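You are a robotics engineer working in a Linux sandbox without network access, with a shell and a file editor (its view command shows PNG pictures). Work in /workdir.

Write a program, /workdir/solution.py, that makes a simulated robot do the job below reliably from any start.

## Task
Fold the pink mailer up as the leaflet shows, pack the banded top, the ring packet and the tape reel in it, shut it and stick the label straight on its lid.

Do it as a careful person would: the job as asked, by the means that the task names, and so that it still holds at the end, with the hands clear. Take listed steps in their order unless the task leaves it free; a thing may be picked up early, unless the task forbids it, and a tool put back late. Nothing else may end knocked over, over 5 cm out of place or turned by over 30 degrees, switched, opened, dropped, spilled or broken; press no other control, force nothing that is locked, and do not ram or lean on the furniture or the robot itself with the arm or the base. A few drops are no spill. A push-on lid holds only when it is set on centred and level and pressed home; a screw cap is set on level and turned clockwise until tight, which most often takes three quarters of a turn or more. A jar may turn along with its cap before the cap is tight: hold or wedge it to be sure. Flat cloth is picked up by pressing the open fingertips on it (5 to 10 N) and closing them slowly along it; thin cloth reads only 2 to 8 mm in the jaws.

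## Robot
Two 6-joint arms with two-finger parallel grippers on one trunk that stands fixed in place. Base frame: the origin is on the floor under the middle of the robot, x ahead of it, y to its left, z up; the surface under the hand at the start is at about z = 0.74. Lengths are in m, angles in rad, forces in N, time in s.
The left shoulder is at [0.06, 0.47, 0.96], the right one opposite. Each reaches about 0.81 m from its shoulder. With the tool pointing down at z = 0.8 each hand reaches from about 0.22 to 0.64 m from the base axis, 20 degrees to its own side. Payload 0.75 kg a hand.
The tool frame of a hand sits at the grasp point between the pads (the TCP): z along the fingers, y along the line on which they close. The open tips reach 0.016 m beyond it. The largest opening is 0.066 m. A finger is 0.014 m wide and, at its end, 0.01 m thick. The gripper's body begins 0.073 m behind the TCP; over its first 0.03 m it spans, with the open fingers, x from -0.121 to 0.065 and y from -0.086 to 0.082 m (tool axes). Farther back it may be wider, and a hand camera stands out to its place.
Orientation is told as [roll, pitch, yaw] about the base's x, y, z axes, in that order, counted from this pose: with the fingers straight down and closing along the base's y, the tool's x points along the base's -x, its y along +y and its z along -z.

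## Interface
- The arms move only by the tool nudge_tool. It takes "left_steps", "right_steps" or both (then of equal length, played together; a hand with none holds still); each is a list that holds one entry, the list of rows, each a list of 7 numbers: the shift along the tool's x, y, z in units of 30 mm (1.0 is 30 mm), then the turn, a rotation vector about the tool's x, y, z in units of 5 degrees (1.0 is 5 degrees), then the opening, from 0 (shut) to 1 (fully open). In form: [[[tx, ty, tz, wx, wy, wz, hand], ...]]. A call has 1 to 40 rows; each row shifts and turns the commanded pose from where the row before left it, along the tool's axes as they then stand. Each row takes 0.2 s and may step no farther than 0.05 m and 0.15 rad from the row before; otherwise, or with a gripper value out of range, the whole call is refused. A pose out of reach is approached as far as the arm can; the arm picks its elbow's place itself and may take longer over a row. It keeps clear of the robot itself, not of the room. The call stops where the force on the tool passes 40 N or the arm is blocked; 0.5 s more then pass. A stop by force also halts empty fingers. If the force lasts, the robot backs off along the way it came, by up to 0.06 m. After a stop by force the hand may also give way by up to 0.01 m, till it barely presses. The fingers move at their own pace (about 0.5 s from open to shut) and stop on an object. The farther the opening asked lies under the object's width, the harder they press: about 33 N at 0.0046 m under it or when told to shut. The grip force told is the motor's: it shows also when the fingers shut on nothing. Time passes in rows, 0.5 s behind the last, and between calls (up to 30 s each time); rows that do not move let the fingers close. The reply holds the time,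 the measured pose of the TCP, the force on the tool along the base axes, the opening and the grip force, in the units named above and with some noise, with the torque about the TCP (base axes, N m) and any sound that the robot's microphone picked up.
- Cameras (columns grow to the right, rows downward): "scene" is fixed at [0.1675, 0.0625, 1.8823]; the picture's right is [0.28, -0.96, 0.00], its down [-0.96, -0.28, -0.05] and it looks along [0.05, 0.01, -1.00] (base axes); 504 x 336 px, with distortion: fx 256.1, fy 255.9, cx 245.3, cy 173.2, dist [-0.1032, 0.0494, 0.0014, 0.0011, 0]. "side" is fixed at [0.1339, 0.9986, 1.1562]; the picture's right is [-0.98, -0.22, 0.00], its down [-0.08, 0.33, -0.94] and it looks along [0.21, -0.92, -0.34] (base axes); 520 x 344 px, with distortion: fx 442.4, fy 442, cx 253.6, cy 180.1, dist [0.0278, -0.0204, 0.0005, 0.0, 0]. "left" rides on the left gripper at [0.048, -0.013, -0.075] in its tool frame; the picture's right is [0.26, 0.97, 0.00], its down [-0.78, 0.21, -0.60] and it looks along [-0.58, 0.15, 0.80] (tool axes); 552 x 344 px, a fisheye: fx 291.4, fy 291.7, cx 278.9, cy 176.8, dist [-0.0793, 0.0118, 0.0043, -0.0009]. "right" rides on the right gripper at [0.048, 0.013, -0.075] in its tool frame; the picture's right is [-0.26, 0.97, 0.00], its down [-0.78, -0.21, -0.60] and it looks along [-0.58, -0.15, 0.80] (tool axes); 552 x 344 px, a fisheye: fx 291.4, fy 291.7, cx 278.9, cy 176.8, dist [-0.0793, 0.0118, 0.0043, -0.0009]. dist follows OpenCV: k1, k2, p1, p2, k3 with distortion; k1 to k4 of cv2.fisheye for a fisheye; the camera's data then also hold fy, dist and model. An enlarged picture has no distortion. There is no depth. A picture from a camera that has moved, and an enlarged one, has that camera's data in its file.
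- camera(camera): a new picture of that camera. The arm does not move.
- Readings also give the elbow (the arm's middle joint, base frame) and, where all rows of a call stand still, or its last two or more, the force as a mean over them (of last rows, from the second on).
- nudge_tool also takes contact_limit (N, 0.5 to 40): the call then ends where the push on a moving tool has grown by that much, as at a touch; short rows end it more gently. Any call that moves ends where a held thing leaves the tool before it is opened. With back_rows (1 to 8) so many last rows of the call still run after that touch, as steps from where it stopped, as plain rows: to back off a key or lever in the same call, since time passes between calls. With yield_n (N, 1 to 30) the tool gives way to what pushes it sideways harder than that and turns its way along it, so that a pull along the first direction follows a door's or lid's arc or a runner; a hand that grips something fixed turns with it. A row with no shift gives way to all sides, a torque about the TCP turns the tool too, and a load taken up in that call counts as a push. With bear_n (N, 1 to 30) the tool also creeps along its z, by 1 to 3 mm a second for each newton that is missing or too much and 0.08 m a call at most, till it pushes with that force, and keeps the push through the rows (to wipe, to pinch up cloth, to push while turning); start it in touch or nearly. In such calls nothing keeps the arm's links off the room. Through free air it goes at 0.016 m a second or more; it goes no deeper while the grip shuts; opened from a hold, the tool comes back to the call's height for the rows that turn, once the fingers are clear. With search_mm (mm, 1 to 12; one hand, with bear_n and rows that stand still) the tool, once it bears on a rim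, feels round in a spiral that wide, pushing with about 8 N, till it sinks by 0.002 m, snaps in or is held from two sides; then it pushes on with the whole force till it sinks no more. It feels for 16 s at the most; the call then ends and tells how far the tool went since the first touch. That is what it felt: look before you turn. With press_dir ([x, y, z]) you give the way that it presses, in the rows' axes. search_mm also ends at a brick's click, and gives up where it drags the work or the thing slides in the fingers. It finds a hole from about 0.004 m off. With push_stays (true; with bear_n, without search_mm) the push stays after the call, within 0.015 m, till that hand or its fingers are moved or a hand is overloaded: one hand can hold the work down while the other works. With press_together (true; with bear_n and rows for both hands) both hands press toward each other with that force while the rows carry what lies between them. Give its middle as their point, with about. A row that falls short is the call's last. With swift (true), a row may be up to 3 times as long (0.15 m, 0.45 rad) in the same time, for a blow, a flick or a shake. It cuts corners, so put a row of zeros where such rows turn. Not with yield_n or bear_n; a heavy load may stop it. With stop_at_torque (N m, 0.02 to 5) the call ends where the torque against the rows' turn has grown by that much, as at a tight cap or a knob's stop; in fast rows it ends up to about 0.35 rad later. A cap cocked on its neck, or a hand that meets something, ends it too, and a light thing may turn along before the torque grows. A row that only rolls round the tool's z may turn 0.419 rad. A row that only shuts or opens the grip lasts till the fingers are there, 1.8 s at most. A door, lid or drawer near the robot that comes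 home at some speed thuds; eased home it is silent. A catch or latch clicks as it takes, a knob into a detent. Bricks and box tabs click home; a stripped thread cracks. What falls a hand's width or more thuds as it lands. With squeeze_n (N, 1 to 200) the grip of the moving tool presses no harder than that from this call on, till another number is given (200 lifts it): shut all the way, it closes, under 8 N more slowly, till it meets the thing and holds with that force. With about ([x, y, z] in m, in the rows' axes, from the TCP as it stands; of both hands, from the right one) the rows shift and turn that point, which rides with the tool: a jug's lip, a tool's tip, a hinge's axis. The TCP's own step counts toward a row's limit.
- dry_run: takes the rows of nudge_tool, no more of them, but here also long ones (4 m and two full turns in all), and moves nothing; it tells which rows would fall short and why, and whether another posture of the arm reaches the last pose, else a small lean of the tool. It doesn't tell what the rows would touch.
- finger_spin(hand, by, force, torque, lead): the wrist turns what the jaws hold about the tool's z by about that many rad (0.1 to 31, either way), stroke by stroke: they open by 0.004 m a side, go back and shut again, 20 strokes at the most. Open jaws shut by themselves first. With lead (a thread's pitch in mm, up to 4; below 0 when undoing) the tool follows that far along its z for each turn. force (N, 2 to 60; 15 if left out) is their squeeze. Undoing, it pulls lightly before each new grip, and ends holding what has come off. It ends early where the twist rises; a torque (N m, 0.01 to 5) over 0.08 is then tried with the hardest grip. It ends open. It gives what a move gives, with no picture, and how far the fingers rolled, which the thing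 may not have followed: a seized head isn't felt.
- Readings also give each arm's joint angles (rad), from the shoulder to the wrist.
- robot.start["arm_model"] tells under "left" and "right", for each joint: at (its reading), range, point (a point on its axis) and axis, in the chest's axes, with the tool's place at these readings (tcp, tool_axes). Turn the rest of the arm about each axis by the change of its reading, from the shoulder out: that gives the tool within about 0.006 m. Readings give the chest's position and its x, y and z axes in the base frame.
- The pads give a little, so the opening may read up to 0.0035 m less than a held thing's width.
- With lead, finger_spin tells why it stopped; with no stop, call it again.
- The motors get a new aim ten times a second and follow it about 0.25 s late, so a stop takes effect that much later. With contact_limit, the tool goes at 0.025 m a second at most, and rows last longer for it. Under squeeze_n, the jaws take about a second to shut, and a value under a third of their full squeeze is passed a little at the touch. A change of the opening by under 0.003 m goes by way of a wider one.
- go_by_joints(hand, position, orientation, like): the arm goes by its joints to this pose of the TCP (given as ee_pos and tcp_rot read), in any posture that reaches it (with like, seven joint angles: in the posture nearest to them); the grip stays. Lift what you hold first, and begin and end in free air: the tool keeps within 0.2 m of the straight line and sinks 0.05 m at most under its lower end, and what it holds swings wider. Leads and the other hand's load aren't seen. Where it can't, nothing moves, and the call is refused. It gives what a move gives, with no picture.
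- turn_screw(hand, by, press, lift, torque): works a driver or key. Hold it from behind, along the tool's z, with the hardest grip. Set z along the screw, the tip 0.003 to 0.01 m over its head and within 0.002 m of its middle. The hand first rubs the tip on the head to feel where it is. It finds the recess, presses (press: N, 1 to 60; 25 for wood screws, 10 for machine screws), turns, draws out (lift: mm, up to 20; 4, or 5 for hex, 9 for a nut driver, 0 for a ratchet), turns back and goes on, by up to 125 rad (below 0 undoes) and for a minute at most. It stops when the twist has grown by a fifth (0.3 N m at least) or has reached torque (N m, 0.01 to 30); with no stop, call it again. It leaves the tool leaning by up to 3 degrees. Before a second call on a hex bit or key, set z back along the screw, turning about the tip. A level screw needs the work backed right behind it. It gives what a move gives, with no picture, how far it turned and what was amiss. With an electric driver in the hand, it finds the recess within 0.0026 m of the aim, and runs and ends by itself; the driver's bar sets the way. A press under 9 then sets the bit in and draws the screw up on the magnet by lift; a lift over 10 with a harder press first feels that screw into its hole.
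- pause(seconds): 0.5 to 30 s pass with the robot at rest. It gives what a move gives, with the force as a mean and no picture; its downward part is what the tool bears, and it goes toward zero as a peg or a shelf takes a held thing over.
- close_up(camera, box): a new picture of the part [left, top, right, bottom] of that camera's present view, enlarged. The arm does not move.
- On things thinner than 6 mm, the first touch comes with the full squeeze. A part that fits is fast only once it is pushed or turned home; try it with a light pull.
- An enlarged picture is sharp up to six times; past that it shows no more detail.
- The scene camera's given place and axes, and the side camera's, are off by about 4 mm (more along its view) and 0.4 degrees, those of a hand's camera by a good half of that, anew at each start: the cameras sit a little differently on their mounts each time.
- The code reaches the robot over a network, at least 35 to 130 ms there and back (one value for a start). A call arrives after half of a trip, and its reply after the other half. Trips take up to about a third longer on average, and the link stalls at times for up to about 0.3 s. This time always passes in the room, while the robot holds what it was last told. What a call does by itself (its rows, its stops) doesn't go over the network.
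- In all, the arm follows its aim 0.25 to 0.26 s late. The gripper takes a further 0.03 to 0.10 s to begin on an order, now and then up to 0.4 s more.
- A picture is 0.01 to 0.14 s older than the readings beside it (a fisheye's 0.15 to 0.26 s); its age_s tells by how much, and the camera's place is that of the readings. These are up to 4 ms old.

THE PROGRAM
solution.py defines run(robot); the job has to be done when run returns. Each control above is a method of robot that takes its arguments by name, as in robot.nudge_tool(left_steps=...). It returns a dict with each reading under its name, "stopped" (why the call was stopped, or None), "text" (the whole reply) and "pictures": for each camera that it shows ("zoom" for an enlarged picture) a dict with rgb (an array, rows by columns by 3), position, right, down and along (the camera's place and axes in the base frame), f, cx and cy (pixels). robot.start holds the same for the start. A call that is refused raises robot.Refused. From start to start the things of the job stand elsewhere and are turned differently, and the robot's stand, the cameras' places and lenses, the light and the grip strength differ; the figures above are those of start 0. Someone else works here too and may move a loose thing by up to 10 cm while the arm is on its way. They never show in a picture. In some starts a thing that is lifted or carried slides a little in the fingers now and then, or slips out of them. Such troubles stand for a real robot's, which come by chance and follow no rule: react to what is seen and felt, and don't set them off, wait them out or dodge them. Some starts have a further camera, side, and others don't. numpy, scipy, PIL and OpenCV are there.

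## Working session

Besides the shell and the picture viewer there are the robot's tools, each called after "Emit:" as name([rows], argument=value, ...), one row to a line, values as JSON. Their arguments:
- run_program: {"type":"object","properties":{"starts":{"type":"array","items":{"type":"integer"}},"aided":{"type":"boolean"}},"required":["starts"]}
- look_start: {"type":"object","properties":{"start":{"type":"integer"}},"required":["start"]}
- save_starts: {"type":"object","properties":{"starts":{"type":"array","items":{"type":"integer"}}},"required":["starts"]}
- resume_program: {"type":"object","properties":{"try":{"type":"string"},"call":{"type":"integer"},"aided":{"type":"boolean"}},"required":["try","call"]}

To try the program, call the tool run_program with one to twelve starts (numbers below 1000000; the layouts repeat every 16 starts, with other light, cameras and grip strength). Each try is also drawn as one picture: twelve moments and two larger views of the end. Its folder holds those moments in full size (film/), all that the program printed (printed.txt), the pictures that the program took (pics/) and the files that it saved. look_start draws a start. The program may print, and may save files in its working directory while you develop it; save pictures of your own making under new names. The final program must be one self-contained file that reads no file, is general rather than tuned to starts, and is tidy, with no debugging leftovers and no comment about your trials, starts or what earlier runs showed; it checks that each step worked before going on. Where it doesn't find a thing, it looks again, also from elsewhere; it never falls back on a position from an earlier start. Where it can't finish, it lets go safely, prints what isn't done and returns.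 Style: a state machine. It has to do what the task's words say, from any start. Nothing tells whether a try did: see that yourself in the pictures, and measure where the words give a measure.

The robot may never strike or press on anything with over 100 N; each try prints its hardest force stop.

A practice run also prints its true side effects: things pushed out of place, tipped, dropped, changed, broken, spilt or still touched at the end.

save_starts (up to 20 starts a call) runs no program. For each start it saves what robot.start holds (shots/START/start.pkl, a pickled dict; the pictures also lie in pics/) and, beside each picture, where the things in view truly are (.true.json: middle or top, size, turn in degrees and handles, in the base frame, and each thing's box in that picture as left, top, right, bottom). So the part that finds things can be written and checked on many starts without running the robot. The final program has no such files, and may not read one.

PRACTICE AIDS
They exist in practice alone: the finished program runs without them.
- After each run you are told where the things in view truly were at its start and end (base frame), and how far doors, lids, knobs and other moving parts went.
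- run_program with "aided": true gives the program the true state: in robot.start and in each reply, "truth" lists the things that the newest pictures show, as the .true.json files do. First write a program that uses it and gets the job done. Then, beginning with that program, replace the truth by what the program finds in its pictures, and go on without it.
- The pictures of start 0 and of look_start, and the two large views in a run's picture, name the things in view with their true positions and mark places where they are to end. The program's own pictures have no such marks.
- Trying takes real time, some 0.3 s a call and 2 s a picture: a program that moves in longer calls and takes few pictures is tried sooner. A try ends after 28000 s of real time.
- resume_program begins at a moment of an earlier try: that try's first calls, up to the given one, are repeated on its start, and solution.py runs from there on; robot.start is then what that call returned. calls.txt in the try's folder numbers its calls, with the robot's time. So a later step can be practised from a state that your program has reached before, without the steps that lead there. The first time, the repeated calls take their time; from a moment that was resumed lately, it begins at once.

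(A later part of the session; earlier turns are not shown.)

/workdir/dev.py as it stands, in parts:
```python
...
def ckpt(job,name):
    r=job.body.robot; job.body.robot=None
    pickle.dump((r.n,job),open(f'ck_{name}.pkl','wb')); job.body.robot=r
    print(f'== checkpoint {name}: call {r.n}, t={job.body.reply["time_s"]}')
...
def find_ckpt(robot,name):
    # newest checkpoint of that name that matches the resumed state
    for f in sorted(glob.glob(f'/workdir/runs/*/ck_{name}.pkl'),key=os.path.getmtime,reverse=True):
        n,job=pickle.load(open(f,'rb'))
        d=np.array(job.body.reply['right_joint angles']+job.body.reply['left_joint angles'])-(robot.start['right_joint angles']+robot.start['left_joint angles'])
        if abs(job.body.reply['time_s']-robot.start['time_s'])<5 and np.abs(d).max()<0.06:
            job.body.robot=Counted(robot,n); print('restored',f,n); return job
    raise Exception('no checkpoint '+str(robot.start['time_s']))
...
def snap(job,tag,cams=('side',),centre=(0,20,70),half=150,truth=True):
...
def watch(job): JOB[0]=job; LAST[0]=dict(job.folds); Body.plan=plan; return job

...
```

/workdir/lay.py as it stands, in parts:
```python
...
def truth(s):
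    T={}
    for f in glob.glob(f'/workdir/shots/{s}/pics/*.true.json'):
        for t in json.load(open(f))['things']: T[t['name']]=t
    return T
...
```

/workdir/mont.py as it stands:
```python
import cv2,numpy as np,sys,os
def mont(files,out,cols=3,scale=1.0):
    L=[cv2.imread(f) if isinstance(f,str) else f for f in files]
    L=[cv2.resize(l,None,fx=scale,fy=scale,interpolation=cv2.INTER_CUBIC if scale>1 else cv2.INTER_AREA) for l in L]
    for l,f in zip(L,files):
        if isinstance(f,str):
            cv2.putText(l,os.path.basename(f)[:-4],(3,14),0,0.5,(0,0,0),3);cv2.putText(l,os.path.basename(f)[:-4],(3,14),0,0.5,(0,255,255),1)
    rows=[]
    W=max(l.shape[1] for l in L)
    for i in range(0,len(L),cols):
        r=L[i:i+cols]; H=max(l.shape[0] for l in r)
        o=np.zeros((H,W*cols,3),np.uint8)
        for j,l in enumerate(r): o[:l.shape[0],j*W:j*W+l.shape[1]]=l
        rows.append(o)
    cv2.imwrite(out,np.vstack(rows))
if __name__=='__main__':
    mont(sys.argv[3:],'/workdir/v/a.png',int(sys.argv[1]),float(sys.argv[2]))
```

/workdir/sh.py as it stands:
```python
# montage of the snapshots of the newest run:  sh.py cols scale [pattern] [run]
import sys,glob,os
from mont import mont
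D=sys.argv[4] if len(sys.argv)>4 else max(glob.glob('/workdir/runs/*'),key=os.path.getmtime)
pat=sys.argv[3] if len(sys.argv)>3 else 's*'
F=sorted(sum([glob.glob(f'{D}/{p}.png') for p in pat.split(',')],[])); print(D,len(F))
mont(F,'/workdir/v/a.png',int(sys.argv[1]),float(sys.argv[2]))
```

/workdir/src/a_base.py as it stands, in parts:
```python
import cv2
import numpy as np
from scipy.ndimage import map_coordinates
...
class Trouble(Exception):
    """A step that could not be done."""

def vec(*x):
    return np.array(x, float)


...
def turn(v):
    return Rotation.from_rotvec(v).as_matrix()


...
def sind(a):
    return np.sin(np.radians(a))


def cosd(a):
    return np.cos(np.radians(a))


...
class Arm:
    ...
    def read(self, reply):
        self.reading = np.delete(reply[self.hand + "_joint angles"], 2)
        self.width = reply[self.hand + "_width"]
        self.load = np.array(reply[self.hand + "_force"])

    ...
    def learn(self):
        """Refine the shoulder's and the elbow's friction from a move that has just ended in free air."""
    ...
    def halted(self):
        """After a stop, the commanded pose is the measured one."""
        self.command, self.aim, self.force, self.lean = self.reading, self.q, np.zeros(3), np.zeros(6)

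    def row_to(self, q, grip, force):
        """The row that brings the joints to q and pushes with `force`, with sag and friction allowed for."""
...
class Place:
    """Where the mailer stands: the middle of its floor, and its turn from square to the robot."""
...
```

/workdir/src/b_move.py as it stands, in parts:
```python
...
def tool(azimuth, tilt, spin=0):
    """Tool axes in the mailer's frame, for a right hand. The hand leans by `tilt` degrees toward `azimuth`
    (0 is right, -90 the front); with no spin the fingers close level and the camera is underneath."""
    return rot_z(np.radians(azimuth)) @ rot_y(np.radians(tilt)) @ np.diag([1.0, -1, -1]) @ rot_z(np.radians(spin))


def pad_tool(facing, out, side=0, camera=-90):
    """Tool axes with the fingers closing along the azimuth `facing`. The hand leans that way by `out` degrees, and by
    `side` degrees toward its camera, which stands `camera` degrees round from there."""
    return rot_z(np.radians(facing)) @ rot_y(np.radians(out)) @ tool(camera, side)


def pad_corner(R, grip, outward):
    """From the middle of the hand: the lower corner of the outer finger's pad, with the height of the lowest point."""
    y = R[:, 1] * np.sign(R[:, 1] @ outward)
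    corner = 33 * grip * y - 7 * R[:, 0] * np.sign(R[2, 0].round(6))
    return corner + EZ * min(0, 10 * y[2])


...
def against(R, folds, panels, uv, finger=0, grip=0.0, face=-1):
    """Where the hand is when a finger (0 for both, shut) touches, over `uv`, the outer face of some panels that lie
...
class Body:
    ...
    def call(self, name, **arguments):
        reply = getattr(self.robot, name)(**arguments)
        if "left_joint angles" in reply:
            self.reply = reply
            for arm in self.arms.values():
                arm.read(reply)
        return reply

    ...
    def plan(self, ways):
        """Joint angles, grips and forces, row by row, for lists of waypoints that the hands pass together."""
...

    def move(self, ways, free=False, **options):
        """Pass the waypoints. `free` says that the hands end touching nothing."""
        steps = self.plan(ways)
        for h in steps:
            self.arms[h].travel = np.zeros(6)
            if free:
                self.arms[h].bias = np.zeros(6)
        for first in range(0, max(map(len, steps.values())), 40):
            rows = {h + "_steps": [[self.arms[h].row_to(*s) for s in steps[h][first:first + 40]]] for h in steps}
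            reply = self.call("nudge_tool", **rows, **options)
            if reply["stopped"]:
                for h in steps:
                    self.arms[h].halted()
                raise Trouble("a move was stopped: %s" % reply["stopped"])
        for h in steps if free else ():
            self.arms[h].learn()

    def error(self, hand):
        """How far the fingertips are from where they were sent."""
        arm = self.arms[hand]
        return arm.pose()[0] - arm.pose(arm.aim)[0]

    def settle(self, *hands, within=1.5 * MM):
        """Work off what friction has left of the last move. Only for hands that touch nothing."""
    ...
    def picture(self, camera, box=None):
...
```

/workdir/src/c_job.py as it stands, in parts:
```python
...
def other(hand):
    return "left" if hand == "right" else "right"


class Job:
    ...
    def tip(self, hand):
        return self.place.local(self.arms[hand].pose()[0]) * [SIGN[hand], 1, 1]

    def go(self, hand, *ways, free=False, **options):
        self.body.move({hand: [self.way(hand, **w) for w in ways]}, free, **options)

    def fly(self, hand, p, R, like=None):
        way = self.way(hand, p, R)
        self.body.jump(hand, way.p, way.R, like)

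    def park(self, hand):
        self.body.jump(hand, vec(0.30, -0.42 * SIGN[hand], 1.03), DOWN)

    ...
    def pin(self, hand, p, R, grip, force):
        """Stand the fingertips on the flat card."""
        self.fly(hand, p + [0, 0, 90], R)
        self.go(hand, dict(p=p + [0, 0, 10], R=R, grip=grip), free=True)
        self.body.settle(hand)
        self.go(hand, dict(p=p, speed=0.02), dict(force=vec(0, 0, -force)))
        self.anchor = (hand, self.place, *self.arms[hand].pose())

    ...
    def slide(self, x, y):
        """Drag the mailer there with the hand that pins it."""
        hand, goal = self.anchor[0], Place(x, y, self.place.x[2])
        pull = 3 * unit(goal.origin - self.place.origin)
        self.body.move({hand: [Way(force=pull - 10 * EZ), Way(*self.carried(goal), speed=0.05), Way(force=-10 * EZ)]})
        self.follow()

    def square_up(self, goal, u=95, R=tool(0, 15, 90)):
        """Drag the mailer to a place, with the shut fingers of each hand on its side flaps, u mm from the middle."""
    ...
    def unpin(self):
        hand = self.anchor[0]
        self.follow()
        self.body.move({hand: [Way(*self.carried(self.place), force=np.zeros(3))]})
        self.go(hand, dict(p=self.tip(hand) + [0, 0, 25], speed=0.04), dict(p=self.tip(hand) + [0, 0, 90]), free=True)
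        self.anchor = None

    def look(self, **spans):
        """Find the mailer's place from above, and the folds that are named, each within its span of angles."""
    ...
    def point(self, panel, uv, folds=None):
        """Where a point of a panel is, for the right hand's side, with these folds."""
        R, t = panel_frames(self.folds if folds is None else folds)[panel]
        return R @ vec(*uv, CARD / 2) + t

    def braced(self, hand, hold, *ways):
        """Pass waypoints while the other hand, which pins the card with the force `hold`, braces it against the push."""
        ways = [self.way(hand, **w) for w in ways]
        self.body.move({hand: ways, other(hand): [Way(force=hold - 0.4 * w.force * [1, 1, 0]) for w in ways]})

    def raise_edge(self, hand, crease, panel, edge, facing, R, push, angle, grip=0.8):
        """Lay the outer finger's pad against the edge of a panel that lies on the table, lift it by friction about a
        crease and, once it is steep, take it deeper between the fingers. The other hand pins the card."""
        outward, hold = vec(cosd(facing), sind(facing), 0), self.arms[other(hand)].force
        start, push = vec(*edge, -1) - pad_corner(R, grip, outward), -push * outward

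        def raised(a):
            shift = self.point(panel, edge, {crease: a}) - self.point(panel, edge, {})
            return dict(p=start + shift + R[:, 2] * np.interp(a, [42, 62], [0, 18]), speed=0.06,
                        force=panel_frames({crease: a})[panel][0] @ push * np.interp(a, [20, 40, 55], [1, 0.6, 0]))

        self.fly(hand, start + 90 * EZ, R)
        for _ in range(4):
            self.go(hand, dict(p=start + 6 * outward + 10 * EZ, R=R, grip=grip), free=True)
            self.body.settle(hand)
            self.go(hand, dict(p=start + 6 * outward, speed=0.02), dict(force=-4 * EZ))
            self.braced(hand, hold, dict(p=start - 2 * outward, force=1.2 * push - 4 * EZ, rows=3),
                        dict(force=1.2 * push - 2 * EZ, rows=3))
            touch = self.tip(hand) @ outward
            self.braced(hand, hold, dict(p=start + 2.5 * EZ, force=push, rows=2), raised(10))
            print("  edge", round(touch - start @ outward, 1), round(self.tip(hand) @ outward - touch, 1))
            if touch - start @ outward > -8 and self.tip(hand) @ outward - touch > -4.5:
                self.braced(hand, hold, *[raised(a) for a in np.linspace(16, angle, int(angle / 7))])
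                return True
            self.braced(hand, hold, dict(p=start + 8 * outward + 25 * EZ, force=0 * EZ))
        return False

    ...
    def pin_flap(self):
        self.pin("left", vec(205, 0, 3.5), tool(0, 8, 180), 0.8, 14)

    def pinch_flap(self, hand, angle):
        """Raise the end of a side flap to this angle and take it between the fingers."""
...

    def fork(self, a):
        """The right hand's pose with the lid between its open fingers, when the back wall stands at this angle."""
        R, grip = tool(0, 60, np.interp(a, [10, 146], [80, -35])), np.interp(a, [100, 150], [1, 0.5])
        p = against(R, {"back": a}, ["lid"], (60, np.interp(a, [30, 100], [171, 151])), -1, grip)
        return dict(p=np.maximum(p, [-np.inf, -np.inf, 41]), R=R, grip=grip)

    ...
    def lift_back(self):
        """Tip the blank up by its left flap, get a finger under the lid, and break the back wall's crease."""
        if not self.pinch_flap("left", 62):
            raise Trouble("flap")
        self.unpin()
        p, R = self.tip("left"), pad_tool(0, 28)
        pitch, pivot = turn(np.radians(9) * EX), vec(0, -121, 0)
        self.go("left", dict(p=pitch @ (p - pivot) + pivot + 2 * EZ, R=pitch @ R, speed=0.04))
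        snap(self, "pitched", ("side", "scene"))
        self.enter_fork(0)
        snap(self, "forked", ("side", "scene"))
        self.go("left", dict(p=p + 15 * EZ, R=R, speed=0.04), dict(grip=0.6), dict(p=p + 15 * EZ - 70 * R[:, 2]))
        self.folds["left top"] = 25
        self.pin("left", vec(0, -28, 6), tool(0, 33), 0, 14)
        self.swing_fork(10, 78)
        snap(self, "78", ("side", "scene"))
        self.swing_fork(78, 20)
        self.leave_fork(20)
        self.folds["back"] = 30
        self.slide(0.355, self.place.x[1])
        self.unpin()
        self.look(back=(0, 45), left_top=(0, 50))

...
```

View /workdir/v/a.png

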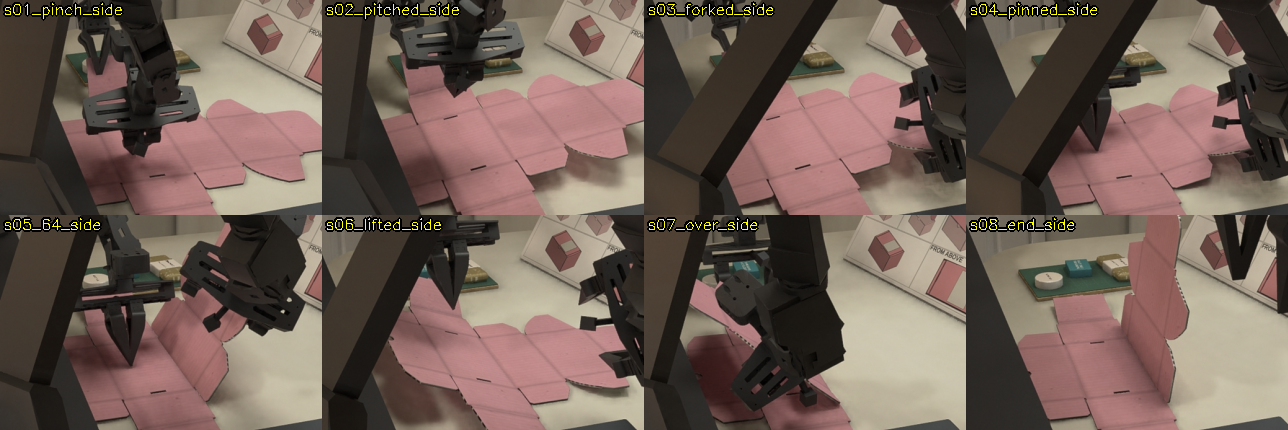

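```bash
cd /workdir; python - <<'E'
s=open('src/c_job.py').read()
a=s.index('    def fork(')
s=s[:a]+'''    def fork(self, a, crease="back"):
        """The right hand's pose with the lid between its open fingers, when the back wall stands at this angle, or
        when the whole blank is raised by this angle about the front crease."""
        R, grip = tool(0, 60, np.interp(a, [10, 146], [80, -35])), np.interp(a, [100, 101], [1, 0.5])
        p = against(R, {"back": a}, ["lid"], (60, np.interp(a, [30, 100], [171, 151])), -1, grip)
        if crease == "front":
            p = p + 98 * vec(0, cosd(a) - 1, sind(a))
        return dict(p=np.maximum(p, [-np.inf, -np.inf, 41]), R=R, grip=grip)

    def enter_fork(self, a):
        entry = self.fork(a)
        self.fly("right", vec(200, 100, 200), entry["R"], vec(0.5, 0.8, 1.6, -1.6, -0.9, 2.2))
        self.go("right", dict(entry, p=entry["p"] + [95, 0, 30]), dict(entry, p=entry["p"] + [90, 0, 0]),
                dict(entry, speed=0.05), free=True)

    def swing_fork(self, start, end, crease="back"):
        angles = np.linspace(start, end, int(abs(end - start) / 9) + 2)[1:]
        self.go("right", *[self.fork(a, crease) for a in angles], free=True)

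    def leave_fork(self, a):
        leave = self.fork(a)
        self.go("right", dict(p=leave["p"] - 110 * leave["R"][:, 2]), free=True)

    def lift_walls(self):
        """Tip the blank up by its left flap, get a finger under the lid, and break the creases of both long walls."""
        if not self.pinch_flap("left", 62):
            raise Trouble("flap")
        self.unpin()
        p, R = self.tip("left"), pad_tool(0, 28)
        pitch, pivot = turn(np.radians(10) * EX), vec(0, -121, 0)
        self.go("left", dict(p=pitch @ (p - pivot) + pivot + 2 * EZ, R=pitch @ R, speed=0.04))
        self.place = Place(self.place.x[0] + 0.02, *self.place.x[1:])
        self.go("left", dict(p=pitch @ (p - pivot) + pivot + 2 * EZ, R=pitch @ R, speed=0.04))
        self.enter_fork(0)
        snap(self, "forked")
        self.go("left", dict(p=p + 15 * EZ, R=R, speed=0.04), dict(grip=0.6), dict(p=p + 15 * EZ - 70 * R[:, 2]))
        self.folds["left top"] = 15
        self.pin("left", vec(20, -75, 6), tool(0, 22, -90), 0, 14)
        snap(self, "pinned")
        self.swing_fork(6, 58, "front")
        snap(self, "front")
        self.swing_fork(58, 10, "front")
        self.unpin()
        snap(self, "free")
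        self.folds["front"] = 20
        self.pin("left", vec(0, -22, 6), tool(0, 33), 0, 14)
        self.folds["back"] = 78
        self.swing_fork(15, 78)
        snap(self, "78")
        self.folds["back"] = 30
        self.swing_fork(78, 20)
        self.leave_fork(20)
        self.slide(0.37, self.place.x[1])
        self.unpin()
        self.look(back=(10, 55), front=(0, 45), left_top=(0, 50))

    def crease_back(self, angle):
        """Fold the back wall over to this angle."""
        rest = self.folds["back"]
        self.enter_fork(rest - 10)
        self.folds["back"] = angle
        self.swing_fork(rest - 10, angle)
        snap(self, "over")
        self.body.call("pause", seconds=20)
        self.folds["back"] = 80
        self.swing_fork(angle, 68)
        self.leave_fork(68)

    def crease_front(self, angle):
        """Push the front wall over to this angle."""
        def push(a):
            R = pad_tool(-90, np.interp(a, [50, 110], [10, 32]), 8, 90)
            if a < 65:
                p = self.point("front", (30, -121.3), {"front": a}) - pad_corner(R, 0.5, -EY)
                p = p + R[:, 2] * np.interp(a, [12, 22], [10, 17])
            else:
                p = against(R, {"front": a}, ["front"], (25, -104), 1, 0.5)
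            along = vec(0, cosd(a), -sind(a))
            return dict(p=p, R=R, grip=0.5, speed=0.06, force=along * np.interp(a, [25, 55], [4, 0]))

        rest = self.folds["front"]
        entry = dict(push(rest), force=0 * EZ)
        self.fly("right", entry["p"] + [0, -8, 80], entry["R"])
        self.go("right", dict(entry, p=entry["p"] + [0, -8, 30]), dict(entry, p=entry["p"] + [0, -8, 0]), free=True)
        self.go("right", dict(push(rest), rows=3), *[push(a) for a in np.linspace(rest, 70, 7)[1:]])
        snap(self, "70")
        self.folds["front"] = angle
        self.go("right", *[push(a) for a in np.linspace(70, angle, 9)[1:]], free=True)
        snap(self, "over")
        self.body.call("pause", seconds=20)
        self.folds["front"] = 80
        leave = push(68)
        self.go("right", *[push(a) for a in np.linspace(angle, 68, 7)[1:]], dict(p=leave["p"] - 50 * leave["R"][:, 2]),
                dict(p=vec(190, -100, 150)), free=True)
'''
s=s.replace('''        self.pin("left", vec(205, 0, 3.5), tool(0, 8, 180), 0.8, 14)
''','''        self.pin("left", vec(142, 0, 6), tool(0, 33), 1, 14)
''')
s=s.replace('''force=1.2 * push - 4 * EZ, rows=3),
                        dict(force=1.2 * push - 2 * EZ, rows=3))''','''force=1.5 * push - 4 * EZ, rows=3),
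                        dict(force=1.4 * push - 2 * EZ, rows=3))''')
open('src/c_job.py','w').write(s)
E
cat > solution.py <<'E'
import sys; sys.path.insert(0,'/workdir')
from dev import *
def run(robot):
    job=watch(find_ckpt(robot,'square'))
    job.lift_walls()
    snap(job,'lifted')
    job.pin_flap(); job.look(back=(10,55))
    job.crease_back(156)
    job.unpin(); job.park('left'); job.park('right')
    job.look(back=(60,100),front=(0,45))
    ckpt(job,'back')
    job.square_up(Place(0.415,job.place.x[1],0),200,tool(0,8,180))
    job.park('right'); job.pin_flap(); job.look(front=(0,45))
    job.crease_front(156)
    job.unpin(); job.park('left'); job.park('right')
    job.look(back=(60,100),front=(50,100))
    snap(job,'end')
    ckpt(job,'walls')
E
sed -i 's/^F=sorted(sum(\(.*\)$/F=sorted(sum(\1\nif not F: F=[D+"\/film.png"]/' sh.py
```

```text
(no output)
```

Emit:
resume_program(try="021_start5", call=52, aided=true)

```text
start 5: the program crashed; ended at 200 s after 66 calls; force stops 0; side effects: order box lid is still touched; order box right dust is still touched; order box left side is still touched; picture: runs/043_start5/film.png
truly, at the start (base frame, m): pink mailer middle [0.334, 0.048, 0.741], turned -101.0 degrees; banded top middle [0.447, 0.372, 0.757], turned -83.0 degrees; pink mailer inside top [0.338, 0.047, 0.743], turned -101.0 degrees; ring packet middle [0.372, 0.389, 0.757], turned -95.0 degrees; tape reel middle [0.304, 0.341, 0.757], turned -87.0 degrees; label middle [0.325, -0.325, 0.815], turned -90.0 degrees; small green board middle [0.378, 0.369, 0.744], turned -87.0 degrees; pink mailer left inner wall middle [0.373, 0.243, 0.741], turned to 0.0 degrees (shut 90.0, open 0.0); pink mailer left wall top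 middle [0.365, 0.205, 0.741], turned to 0.0 degrees (shut 90.0, open 0.0); pink mailer right outer wall middle [0.31, -0.07, 0.741], turned to -0.0 degrees (shut 90.0, open 0.0); pink mailer right front ear middle [0.232, -0.035, 0.741], turned to -0.0 degrees (shut 90.0, open 0.0); pink mailer right wall top middle [0.302, -0.109, 0.741], turned to 0.0 degrees (shut 90.0, open 0.0); pink mailer front wall middle [0.25, 0.065, 0.741], turned to -0.0 degrees (shut 90.0, open 0.0); pink mailer left outer wall middle [0.357, 0.166, 0.741], turned to -0.0 degrees (shut 90.0, open 0.0); pink mailer right back ear middle [0.396, -0.068, 0.741], turned to 0.0 degrees (shut 90.0, open 0.0); pink mailer right inner wall middle [0.295, -0.147, 0.741], turned to 0.0 degrees (shut 90.0, open 0.0)
truly, at the end (base frame, m): pink mailer middle [0.36, 0.026, 0.742], turned -91.0 degrees; banded top middle [0.447, 0.372, 0.757], turned -83.0 degrees; pink mailer inside top [0.364, 0.026, 0.743], turned -91.0 degrees; ring packet middle [0.372, 0.389, 0.757], turned -95.0 degrees; tape reel middle [0.304, 0.341, 0.757], turned -87.0 degrees; label middle [0.325, -0.325, 0.815], turned -90.0 degrees; pink mailer left wall top middle [0.361, 0.186, 0.742], turned to 15.8 degrees (shut 90.0, open 0.0); pink mailer right lid wing middle [0.321, -0.072, 0.823], turned to -2.6 degrees (shut 90.0, open 0.0); pink mailer left outer wall middle [0.361, 0.146, 0.741], turned to -0.1 degrees (shut 90.0, open 0.0); pink mailer left inner wall middle [0.362, 0.221, 0.758], turned to 8.9 degrees (shut 90.0, open 0.0); pink mailer left back ear middle [0.387, 0.127, 0.769], turned to -10.4 degrees (shut 90.0, open 0.0); pink mailer right back ear middle [0.385, -0.075, 0.769], turned to -10.4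 degrees (shut 90.0, open 0.0); pink mailer right front ear middle [0.277, -0.075, 0.752], turned to 1.1 degrees (shut 90.0, open 0.0); pink mailer lid middle [0.32, 0.027, 0.823], turned to 2.4 degrees (shut 90.0, open 0.0); pink mailer right outer wall middle [0.359, -0.094, 0.742], turned to 0.0 degrees (shut 90.0, open 0.0); pink mailer left lid wing middle [0.322, 0.125, 0.822], turned to 0.7 degrees (shut 90.0, open 0.0)
truly, parts that move: pink mailer left inner wall turns from 90 (shut) to 0 (open) degrees: 0 at the start, 0 to 24.6 on the way, 8.9 at the end; pink mailer left wall top turns from 90 (shut) to 0 (open) degrees: 0 at the start, 0 to 36.7 on the way, 15.8 at the end; pink mailer right outer wall turns from 90 (shut) to 0 (open) degrees: -0 at the start, -0.5 to 0.4 on the way, 0 at the end; pink mailer right front ear turns from 90 (shut) to 0 (open) degrees: -0 at the start, -0 to 1.3 on the way, 1.1 at the end; pink mailer right wall top turns from 90 (shut) to 0 (open) degrees: 0 at the start, 0 to 0.1 on the way, 0.1 at the end; pink mailer front wall turns from 90 (shut) to 0 (open) degrees: -0 at the start, -0 to 52.1 on the way, 17.1 at the end; pink mailer left outer wall turns from 90 (shut) to 0 (open) degrees: -0 at the start, -0.1 to 9.7 on the way, -0.1 at the end; pink mailer right back ear turns from 90 (shut) to 0 (open) degrees: 0 at the start, -23 to 0 on the way, -10.4 at the end
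13 -74 104] e[4 0 8] F[ 1 0 -6] w0 R[ 46 163 58] e[ 1 0 -2] F[ 2 -3 3] w66  FW=17 LFE=1 LLW=1 LOW=1 L=1 RFE=1 RLW=6 | box [-7 -3 16] yaw 2.6 tilt 16
  [98] near: r:fing-right wing=-1 l:rail-back=-1 l:rail-lid=-1 l:rail-left wing=0 l:rail-left back ear=2 r:fing-lid=5
[99] 06 78: L[ 0 -19 6] e[0 3 0] F[-6 -4 21] w0 R[ 59 56 120] e[ 5 11 2] F[-4 8 -4] w66  BW=74 FW=17 LFE=1 LOW=1 L=5 RFE=1 RLW=13 | box [-6  0  1] yaw 2.6 tilt 0
  [100] near: r:fing-right wing=-1 l:rail-back=1 l:rail-lid=3 l:rail-left back ear=4 l:rail-left wing=4 r:rail-right wing=5 r:fing-lid=6
  [101] near: r:fing-right wing=-1
  look [4.7 0.3 1.9] 269 {'back': '29.6+-0.6', 'front': '15.8+-2.1', 'left top': '23.8+-1.1'}
[106] 07 lifted: L[ 2 -25 95] e[ 0 -1 -2] F[ 1 0 -6] w0 R[137 113 116] e[-1 -2 -2] F[-3 5 -4] w66  BW=28 FW=17 LFE=1 RFE=1 RLW=12 | box [-6 -6  2] yaw 0.9 tilt 0
  look [ 0.6 -0.6  0.1] 256 {'back': '29.3+-0.6'}
  [114] near: r:fing-right wing=-0 r:rail-right wing=5
  [115] near: r:fing-right wing=-1 r:rail-right wing=6
[116] 08 over: L[-144 1 6] e[-1 2 0] F[ 1 0 16] w66 R[ 65 -42 53] e[ 0 14 12] F[ 3 2 14] w34  LBE=-6 LIW=9 LLW=1 LWT=16 L=13 RBE=-5 RFE=1 RLW=-10 | box [-6 -6  1] yaw 0.8 tilt 0
  [118] near: r:fing-right wing=-1 r:fing-lid=2 r:rail-right wing=6
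  [118] STOP stopped in row 4 (right hand): the held thing left the tool; the commanded pose is now the measured one
Traceback (most recent call last):
  File "solution.py", line 8, in run
    job.crease_back(156)
    ~~~~~~~~~~~~~~~^^^^^
  File "/workdir/src/c_job.py", line 293, in crease_back
    self.swing_fork(angle, 68)
    ~~~~~~~~~~~~~~~^^^^^^^^^^^
  File "/workdir/src/c_job.py", line 245, in swing_fork
    self.go("right", *[self.fork(a, crease) for a in angles], free=True)
    ~~~~~~~^^^^^^^^^^^^^^^^^^^^^^^^^^^^^^^^^^^^^^^^^^^^^^^^^^^^^^^^^^^^^
  File "/workdir/src/c_job.py", line 30, in go
    self.body.move({hand: [self.way(hand, **w) for w in ways]}, free, **options)
    ~~~~~~~~~~~~~~^^^^^^^^^^^^^^^^^^^^^^^^^^^^^^^^^^^^^^^^^^^^^^^^^^^^^^^^^^^^^^
  File "/workdir/src/b_move.py", line 124, in move
    raise Trouble("a move was stopped: %s" % reply["stopped"])
job.Trouble: a move was stopped: stopped in row 4 (right hand): the held thing left the tool; the commanded pose is now the measured one
```

```bash
cd /workdir; python sh.py 4 0.62 's*side'
```

```text
/workdir/runs/043_start5 8
```

View /workdir/v/a.png

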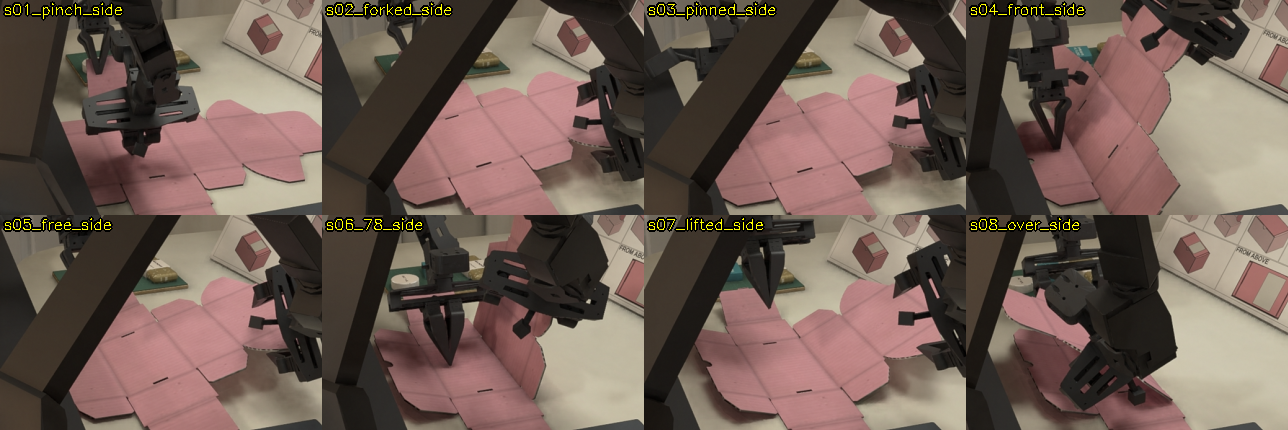

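```bash
cd /workdir; python - <<'E'
s=open('src/b_move.py').read()
a=s.index('    def move(self'); b=s.index('    def error(self')
s=s[:a]+'''    def move(self, ways, free=False, holding=False, **options):
        """Pass the waypoints. `free` says that the hands end touching nothing, `holding` that they carry a thing."""
        steps = self.plan(ways)
        for h in steps:
            self.arms[h].travel = np.zeros(6)
            if free:
                self.arms[h].bias = np.zeros(6)
        first, self.heard = 0, ""
        while first < max(map(len, steps.values())):
            rows = {h + "_steps": [[self.arms[h].row_to(*s) for s in steps[h][first:first + 40]]] for h in steps}
            reply = self.call("nudge_tool", **rows, **options)
            self.heard += reply["text"]
            if not reply["stopped"]:
                first += 40
                continue
            for h in steps:
                self.arms[h].halted()
            row = re.search(r"in row (\\d+)", reply["stopped"])
            if holding or not row or "held thing left" not in reply["stopped"]:
                raise Stopped(reply["stopped"])
            first += max(1, int(row.group(1)) - 1)
        for h in steps if free else ():
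            self.arms[h].learn()

'''+s[b:]
open('src/b_move.py','w').write(s)
s=open('src/a_base.py').read()
s=s.replace('import cv2\n','import re\n\nimport cv2\n',1).replace('''def vec(*x):''','''class Stopped(Trouble):
    """A move that the robot ended early."""


def vec(*x):''',1)
open('src/a_base.py','w').write(s)
s=open('src/c_job.py').read()
s=s.replace('''self.pin("left", vec(0, -22, 6), tool(0, 33), 0, 14)''','''self.pin("left", vec(0, -28, 6), tool(0, 33), 0, 14)''')
open('src/c_job.py','w').write(s)
E
sed -i 's/crease_back(156)/crease_back(150)/; s/crease_front(156)/crease_front(150)/' solution.py
```

```text
(no output)
```

Emit:
resume_program(try="021_start5", call=52, aided=true)

```text
start 5: the program ran to its end; ended at 286 s after 103 calls; force stops 0; side effects: none; picture: runs/044_start5/film.png
truly, at the start (base frame, m): pink mailer middle [0.334, 0.048, 0.741], turned -101.0 degrees; banded top middle [0.447, 0.372, 0.757], turned -83.0 degrees; pink mailer inside top [0.338, 0.047, 0.743], turned -101.0 degrees; ring packet middle [0.372, 0.389, 0.757], turned -95.0 degrees; tape reel middle [0.304, 0.341, 0.757], turned -87.0 degrees; label middle [0.325, -0.325, 0.815], turned -90.0 degrees; small green board middle [0.378, 0.369, 0.744], turned -87.0 degrees; pink mailer left inner wall middle [0.373, 0.243, 0.741], turned to 0.0 degrees (shut 90.0, open 0.0); pink mailer left wall top middle [0.365, 0.205, 0.741], turned to 0.0 degrees (shut 90.0, open 0.0); pink mailer right outer wall middle [0.31, -0.07, 0.741], turned to -0.0 degrees (shut 90.0, open 0.0); pink mailer right front ear middle [0.232, -0.035, 0.741], turned to -0.0 degrees (shut 90.0, open 0.0); pink mailer right wall top middle [0.302, -0.109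, 0.741], turned to 0.0 degrees (shut 90.0, open 0.0); pink mailer front wall middle [0.25, 0.065, 0.741], turned to -0.0 degrees (shut 90.0, open 0.0); pink mailer left outer wall middle [0.357, 0.166, 0.741], turned to -0.0 degrees (shut 90.0, open 0.0); pink mailer right back ear middle [0.396, -0.068, 0.741], turned to 0.0 degrees (shut 90.0, open 0.0); pink mailer right inner wall middle [0.295, -0.147, 0.741], turned to 0.0 degrees (shut 90.0, open 0.0)
truly, at the end (base frame, m): pink mailer middle [0.407, 0.019, 0.742], turned -90.0 degrees; banded top middle [0.447, 0.372, 0.757], turned -83.0 degrees; pink mailer inside top [0.411, 0.019, 0.743], turned -90.0 degrees; ring packet middle [0.372, 0.389, 0.757], turned -95.0 degrees; tape reel middle [0.304, 0.341, 0.757], turned -87.0 degrees; label middle [0.325, -0.325, 0.815], turned -90.0 degrees; label feeder middle [0.365, -0.325, 0.777], turned -90.0 degrees; small green board middle [0.378, 0.369, 0.744], turned -87.0 degrees; pink mailer left inner wall middle [0.406, 0.217, 0.742], turned to 0.1 degrees (shut 90.0, open 0.0); pink mailer right inner wall middle [0.408, -0.18, 0.742], turned to 0.1 degrees (shut 90.0, open 0.0); skirt on a hanger middle [0.548, -0.725, 1.092], turned -178.0 degrees; pink mailer left wall top middle [0.406, 0.179, 0.742], turned to 1.2 degrees (shut 90.0, open 0.0); pink mailer right wall top middle [0.408, -0.141, 0.742], turned to -0.1 degrees (shut 90.0, open 0.0); pink mailer left front ear middle [0.322, 0.12, 0.742], turned to 0.0 degrees (shut 90.0, open 0.0); pink mailer left outer wall middle [0.406, 0.139, 0.742], turned to -0.0 degrees (shut 90.0, open 0.0); pink mailer right outer wall middle [0.408, -0.101, 0.742], turned to 0.0 degrees (shut 90.0, open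 0.0)
truly, parts that move: pink mailer left inner wall turns from 90 (shut) to 0 (open) degrees: 0 at the start, -0.1 to 2.3 on the way, 0.1 at the end; pink mailer left wall top turns from 90 (shut) to 0 (open) degrees: 0 at the start, -0.2 to 2.3 on the way, 1.2 at the end; pink mailer right outer wall turns from 90 (shut) to 0 (open) degrees: -0 at the start, -0 to 0.1 on the way, 0 at the end; pink mailer right front ear turns from 90 (shut) to 0 (open) degrees: -0 at the start, -0 to -0 on the way, 0 at the end; pink mailer right wall top turns from 90 (shut) to 0 (open) degrees: 0 at the start, -0.2 to 0.1 on the way, -0.1 at the end; pink mailer front wall turns from 90 (shut) to 0 (open) degrees: -0 at the start, -0 to 0.1 on the way, 0 at the end; pink mailer left outer wall turns from 90 (shut) to 0 (open) degrees: -0 at the start, -0.1 to 1.4 on the way, -0 at the end; pink mailer right back ear turns from 90 (shut) to 0 (open) degrees: 0 at the start, 0 to 0 on the way, 0 at the end
restored /workdir/runs/021_start5/ck_square.pkl 52
  look [ 2.5  2.2 -0.9] 299 {}
  edge 2.8 -1.3
[70] 01 pinch: L[-182 -22 52] e[0 0 1] F[2 2 0] w0 R[ 0 -18 6] e[-2 0 0] F[ 5 -2 21] w0  | box [-7 -5  1] yaw 1.0 tilt 0
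[77] 02 forked: L[-181 -31 70] e[1 0 0] F[-1 -2 3] w0 R[ 44 164 39] e[ 0 -2 -2] F[ 5 -7 4] w66  | box [ -6 -25   2] yaw 0.5 tilt 0
  [82] left hand out of reach, approached as far as the arm can: row 6 (row 6: the arm would meet the robot's body; short by 0.005 m and 0.017 rad)
[83] 03 pinned: L[-18 -74 4] e[ 2 1 -2] F[-2 -1 8] w0 R[ 44 165 38] e[ 0 -1 -3] F[ 3 -4 4] w66  | box [ -6 -25   2] yaw 0.5 tilt 0
[85] 04 front: L[-18 -74 5] e[ 2 1 -1] F[-2 0 8] w0 R[ 51 42 195] e[ 1 0 -2] F[-6 8 -3] w66  | box [ -6 -25   2] yaw 0.5 tilt 0
[89] 05 free: L[-12 -72 106] e[ 4 2 10] F[ 1 -1 -5] w0 R[ 44 164 59] e[ 1 1 -1] F[ 3 -6 3] w66  | box [ -5 -25   2] yaw 0.5 tilt 0
  [96] near: r:fing-right wing=-1 l:rail-back=3 r:fing-lid=5 l:rail-left back ear=5 l:rail-lid=6
[97] 06 78: L[ 1 -27 5] e[ 1 1 -1] F[-7 -4 21] w0 R[ 54 45 115] e[ 1 0 -2] F[-6 7 -5] w66  | box [ -3 -24   1] yaw 0.5 tilt 0
  [98] near: r:fing-right wing=-1 r:rail-right wing=5 r:fing-lid=6
  [99] near: r:fing-right wing=-1
  look [-18.2  -1.    0.4] 320 {'back': '-0.1+-0.2', 'front': '-1.2+-2.6', 'left top': '0.2+-2.6'}
[104] 07 lifted: L[ 0 -8 95] e[ 1 0 -1] F[ 1 1 -5] w0 R[130 144 118] e[0 0 0] F[-2 6 -5] w66  | box [-5 -6  1] yaw 0.3 tilt 0
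  look [ 1.5 -2.2  0. ] 322 {'back': '-0.1+-0.2'}
  [112] near: r:fing-right wing=-1
[113] 08 over: L[-144 -1 6] e[0 0 0] F[-3 -6 25] w66 R[ 65 -52 49] e[ 0 -1 2] F[-1 1 4] w33  LWT=1 | box [-5 -6  2] yaw 0.3 tilt 0
  [115] near: r:fing-right wing=-1 r:fing-lid=5 r:rail-right wing=6
  look [0.1 0.2 0.1] 252 {'back': '30.4+-1.0', 'front': '-0.3+-2.1'}
== checkpoint back: call 121, t=211.3
  square [71.9  0.   2.3]
  look [-10.2  -0.6  -0.3] 332 {'back': '0.2+-0.2'}
  square [10.2  0.6  0.3]
  look [-3.7 -0.2 -0. ] 332 {}
  square [3.7 0.2 0. ]
  look [ 0.5 -1.1 -0.2] 318 {'front': '-1.1+-1.4'}
[145] 09 70: L[-142 -2 6] e[ 1 -1 0] F[-6 -6 24] w66 R[ 26 -54 58] e[1 0 1] F[-10 5 -3] w33  LWT=1 | box [-7 -5  2] yaw 0.2 tilt 0
  [146] near: r:fing-front=2
[147] 10 over: L[-142 -1 7] e[1 0 1] F[-5 -6 22] w66 R[26 12 38] e[ 1 1 -2] F[ 9 -5 3] w33  LWT=1 | box [-6 -5  2] yaw 0.2 tilt 0
  look [ 0.5 -0.4  0. ] 376 {'back': '0.0+-0.2', 'front': '-1.1+-1.5'}
[155] 11 end:   LWT=1 | box [-7 -5  2] yaw 0.4 tilt 0
== checkpoint walls: call 155, t=285.7
```

```bash
cd /workdir; python sh.py 4 0.62 's0[89]*side,s1*side'
```

```text
/workdir/runs/044_start5 4
```

View /workdir/v/a.png

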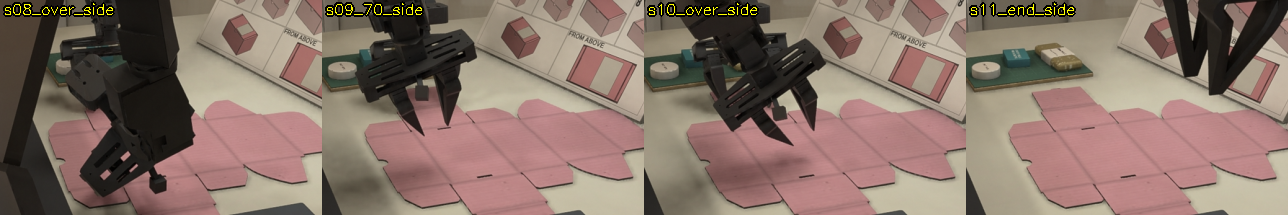

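```bash
cd /workdir; sed -n 7,16p runs/044_start5/log.txt; echo; sed -n 7,16p runs/043_start5/log.txt; echo; sed -n 7,22p runs/041_start5/log.txt; grep edge runs/043_start5/printed.txt
```

```text
59 nudge_tool t=82.9 l p[ 292  429 1045] F[ 4 -1  0] w0.4 r p[283  19 760] F[-4 -6 19] w0.0
61 go_by_joints t=84.7 l p[289 244 853] F[1 0 3] w0.4 r p[283  19 760] F[-4 -5 19] w0.0
62 nudge_tool t=86.5 l p[283 248 769] F[ 1 -3  4] w52.6 r p[283  19 760] F[-4 -7 18] w0.0
63 nudge_tool t=87.9 l p[283 249 759] F[ 0  0 14] w52.5 r p[283  19 760] F[-3 -4 17] w0.0
64 nudge_tool t=89.7 l p[285 246 759] F[-3 14 16] w54.8 r p[283  20 760] F[ -5 -10  20] w0.0
65 nudge_tool t=90.9 l p[285 245 769] F[ 1  8 -5] w53.4 r p[283  20 760] F[-3 -9 21] w0.0
66 nudge_tool t=93.1 l p[284 203 808] F[-4  4  0] w52.5 r p[283  20 760] F[-2 -5 22] w0.0
67 nudge_tool t=95.8 l p[279 217 806] F[ 2 -2  0] w0.0 r p[283  20 760] F[-2 -5 21] w0.0
71 nudge_tool t=97.4 l p[279 217 806] F[ 2 -1  0] w0.0 r p[283  21 761] F[-4 -6  6] w0.0
72 nudge_tool t=99.8 l p[279 218 806] F[ 3 -1  0] w0.0 r p[282  19 849] F[ 0  1 -6] w0.0

60 nudge_tool t=84.7 l p[283 247 768] F[ 1 -2  3] w52.6 r p[282  19 760] F[-1 -2 18] w0.0
61 nudge_tool t=86.1 l p[282 249 759] F[ 0  0 19] w52.6 r p[282  19 760] F[ 0  0 16] w0.0
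62 nudge_tool t=87.9 l p[284 248 759] F[-8 20 20] w55.4 r p[282  19 760] F[ -5 -11  19] w0.0
63 nudge_tool t=89.1 l p[281 237 772] F[-1  0 -5] w52.7 r p[282  20 760] F[-2 -7 21] w0.0
64 nudge_tool t=90.1 l p[284 251 781] F[ 4 -4 -6] w52.7 r p[282  20 760] F[-2 -4 20] w0.0
65 nudge_tool t=90.8 l p[282 251 766] F[-2  3  3] w52.7 r p[282  20 760] F[-1 -3 20] w0.0
66 nudge_tool t=91.6 l p[283 248 767] F[-1  1 -5] w52.7 r p[282  20 760] F[-1 -2 19] w0.0
67 nudge_tool t=92.5 l p[284 248 768] F[ 3 -1 -5] w52.7 r p[282  20 760] F[-1 -4 19] w0.0
68 nudge_tool t=93.3 l p[284 248 768] F[ 4 -4 -4] w52.7 r p[282  20 760] F[-1 -2 19] w0.0
69 nudge_tool t=94.7 l p[282 249 759] F[ 0  1 12] w52.7 r p[282  20 760] F[-1 -2 18] w0.0

60 go_by_joints t=83.7 l p[289 244 852] F[1 0 4] w0.4 r p[283  19 760] F[-4 -9 21] w0.0
61 nudge_tool t=85.5 l p[284 248 770] F[ 1 -1  3] w52.5 r p[283  19 760] F[ -4 -10  22] w0.0
62 nudge_tool t=86.3 l p[282 250 767] F[-3  2  3] w52.5 r p[283  19 760] F[ -5 -10  21] w0.0
63 nudge_tool t=87.0 l p[282 251 767] F[ 0 -1 -4] w52.5 r p[283  19 760] F[ -5 -10  21] w0.0
64 nudge_tool t=87.8 l p[284 250 768] F[ 0  1 -6] w52.5 r p[283  19 760] F[-5 -9 22] w0.0
65 nudge_tool t=89.2 l p[284 250 759] F[-4  4 17] w53.2 r p[283  19 760] F[-4 -7 20] w0.0
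66 nudge_tool t=91.0 l p[285 249 759] F[-7 20 21] w55.0 r p[283  20 760] F[-3 -9 20] w0.0
67 nudge_tool t=92.2 l p[284 240 771] F[ 1  1 -5] w52.7 r p[283  20 760] F[-2 -7 20] w0.0
68 nudge_tool t=93.2 l p[286 251 782] F[ 5 -3 -6] w52.7 r p[283  20 760] F[-3 -6 21] w0.0
69 nudge_tool t=93.9 l p[284 249 769] F[-1  2  3] w52.7 r p[283  20 760] F[-4 -6 20] w0.0
70 nudge_tool t=95.3 l p[285 249 759] F[-4  5 14] w52.7 r p[283  20 760] F[-3 -4 20] w0.0
71 nudge_tool t=97.1 l p[286 248 759] F[-6 18 14] w54.8 r p[284  21 760] F[-1 -7 21] w0.0
72 nudge_tool t=98.3 l p[285 246 769] F[ 1  8 -6] w54.2 r p[284  21 760] F[-1 -6 18] w0.0
73 nudge_tool t=100.6 l p[286 204 806] F[-4  6  2] w52.9 r p[284  21 760] F[-2 -4 20] w0.0
74 nudge_tool t=103.4 l p[282 218 804] F[1 2 3] w2.3 r p[284  21 760] F[-1 -2 18] w0.0
78 nudge_tool t=105.1 l p[282 219 804] F[1 2 1] w2.3 r p[285  23 761] F[-4 -8  9] w0.0
  edge 4.9 -10.7
  edge 4.7 -4.1
```

```bash
cd /workdir; cat > solution.py <<'E'
import sys; sys.path.insert(0,'/workdir')
from dev import *
def run(robot):
    job=find_ckpt(robot,'square')
    b=job.body
    rng=np.random.default_rng(1)
    def trials(h,name,edge,facing,R,grip,P,n,lift):
        l=other(h); a=job.arms[h]
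        hold=job.arms[l].force; out=vec(cosd(facing),sind(facing),0)
        start0=vec(*edge,-1)-pad_corner(R,grip,out)
        job.fly(h,start0+[0,0,100],R)
        for k in range(n):
            start=start0+out*rng.uniform(-2,2)
            job.go(h,dict(p=start+7*out+10*EZ,R=R,grip=grip),free=True); b.settle(h); w0=a.width
            job.go(h,dict(p=start+7*out,speed=0.02),dict(force=-2*EZ))
            t=lambda:' (%.1f %.1f w%.1f)'%((job.tip(h)-start0)@out,(job.tip(h)-start0)[2],(a.width-w0)/MM)
            s=h[0]+name[-5:]+t(); push=-P*out
            job.braced(h,hold,dict(p=start-2*out,force=push-2*EZ,rows=3),dict(p=start-2*out+7*EZ,force=push,rows=16),dict(p=start+lift*EZ-0.4*out,force=push)); s+=t()
            b.picture(h); T=b.robot.truth['pink mailer '+name]
            print(s,'up %.1f'%((T['centre'][2]-0.7413)*1000) if T['n']==b.robot.n else '?')
            job.braced(h,hold,dict(p=start+(lift+4)*EZ+out*9,force=0*EZ))
        job.go(h,dict(p=start+100*EZ))
    job.park('right'); job.pin('left',vec(0,-5,6),tool(0,33),0,14); job.look()
    trials('right','right lid wing',(88,204.4),69.7,pad_tool(69.7,8,20),0.8,7,4,14)
    trials('right','right inner wall',(232.8,-22),0,pad_tool(0,5,0),0.8,7,4,10)
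    job.unpin(); job.park('left'); job.pin('right',vec(0,-15,6),tool(0,33),0,14); job.look()
    trials('left','left inner wall',(232.8,-22),0,pad_tool(0,8,0),0.8,7,4,10)
    trials('left','left inner wall',(232.8,-22),0,pad_tool(0,4,0),0.8,7,3,10)
E
```

```text
(no output)
```

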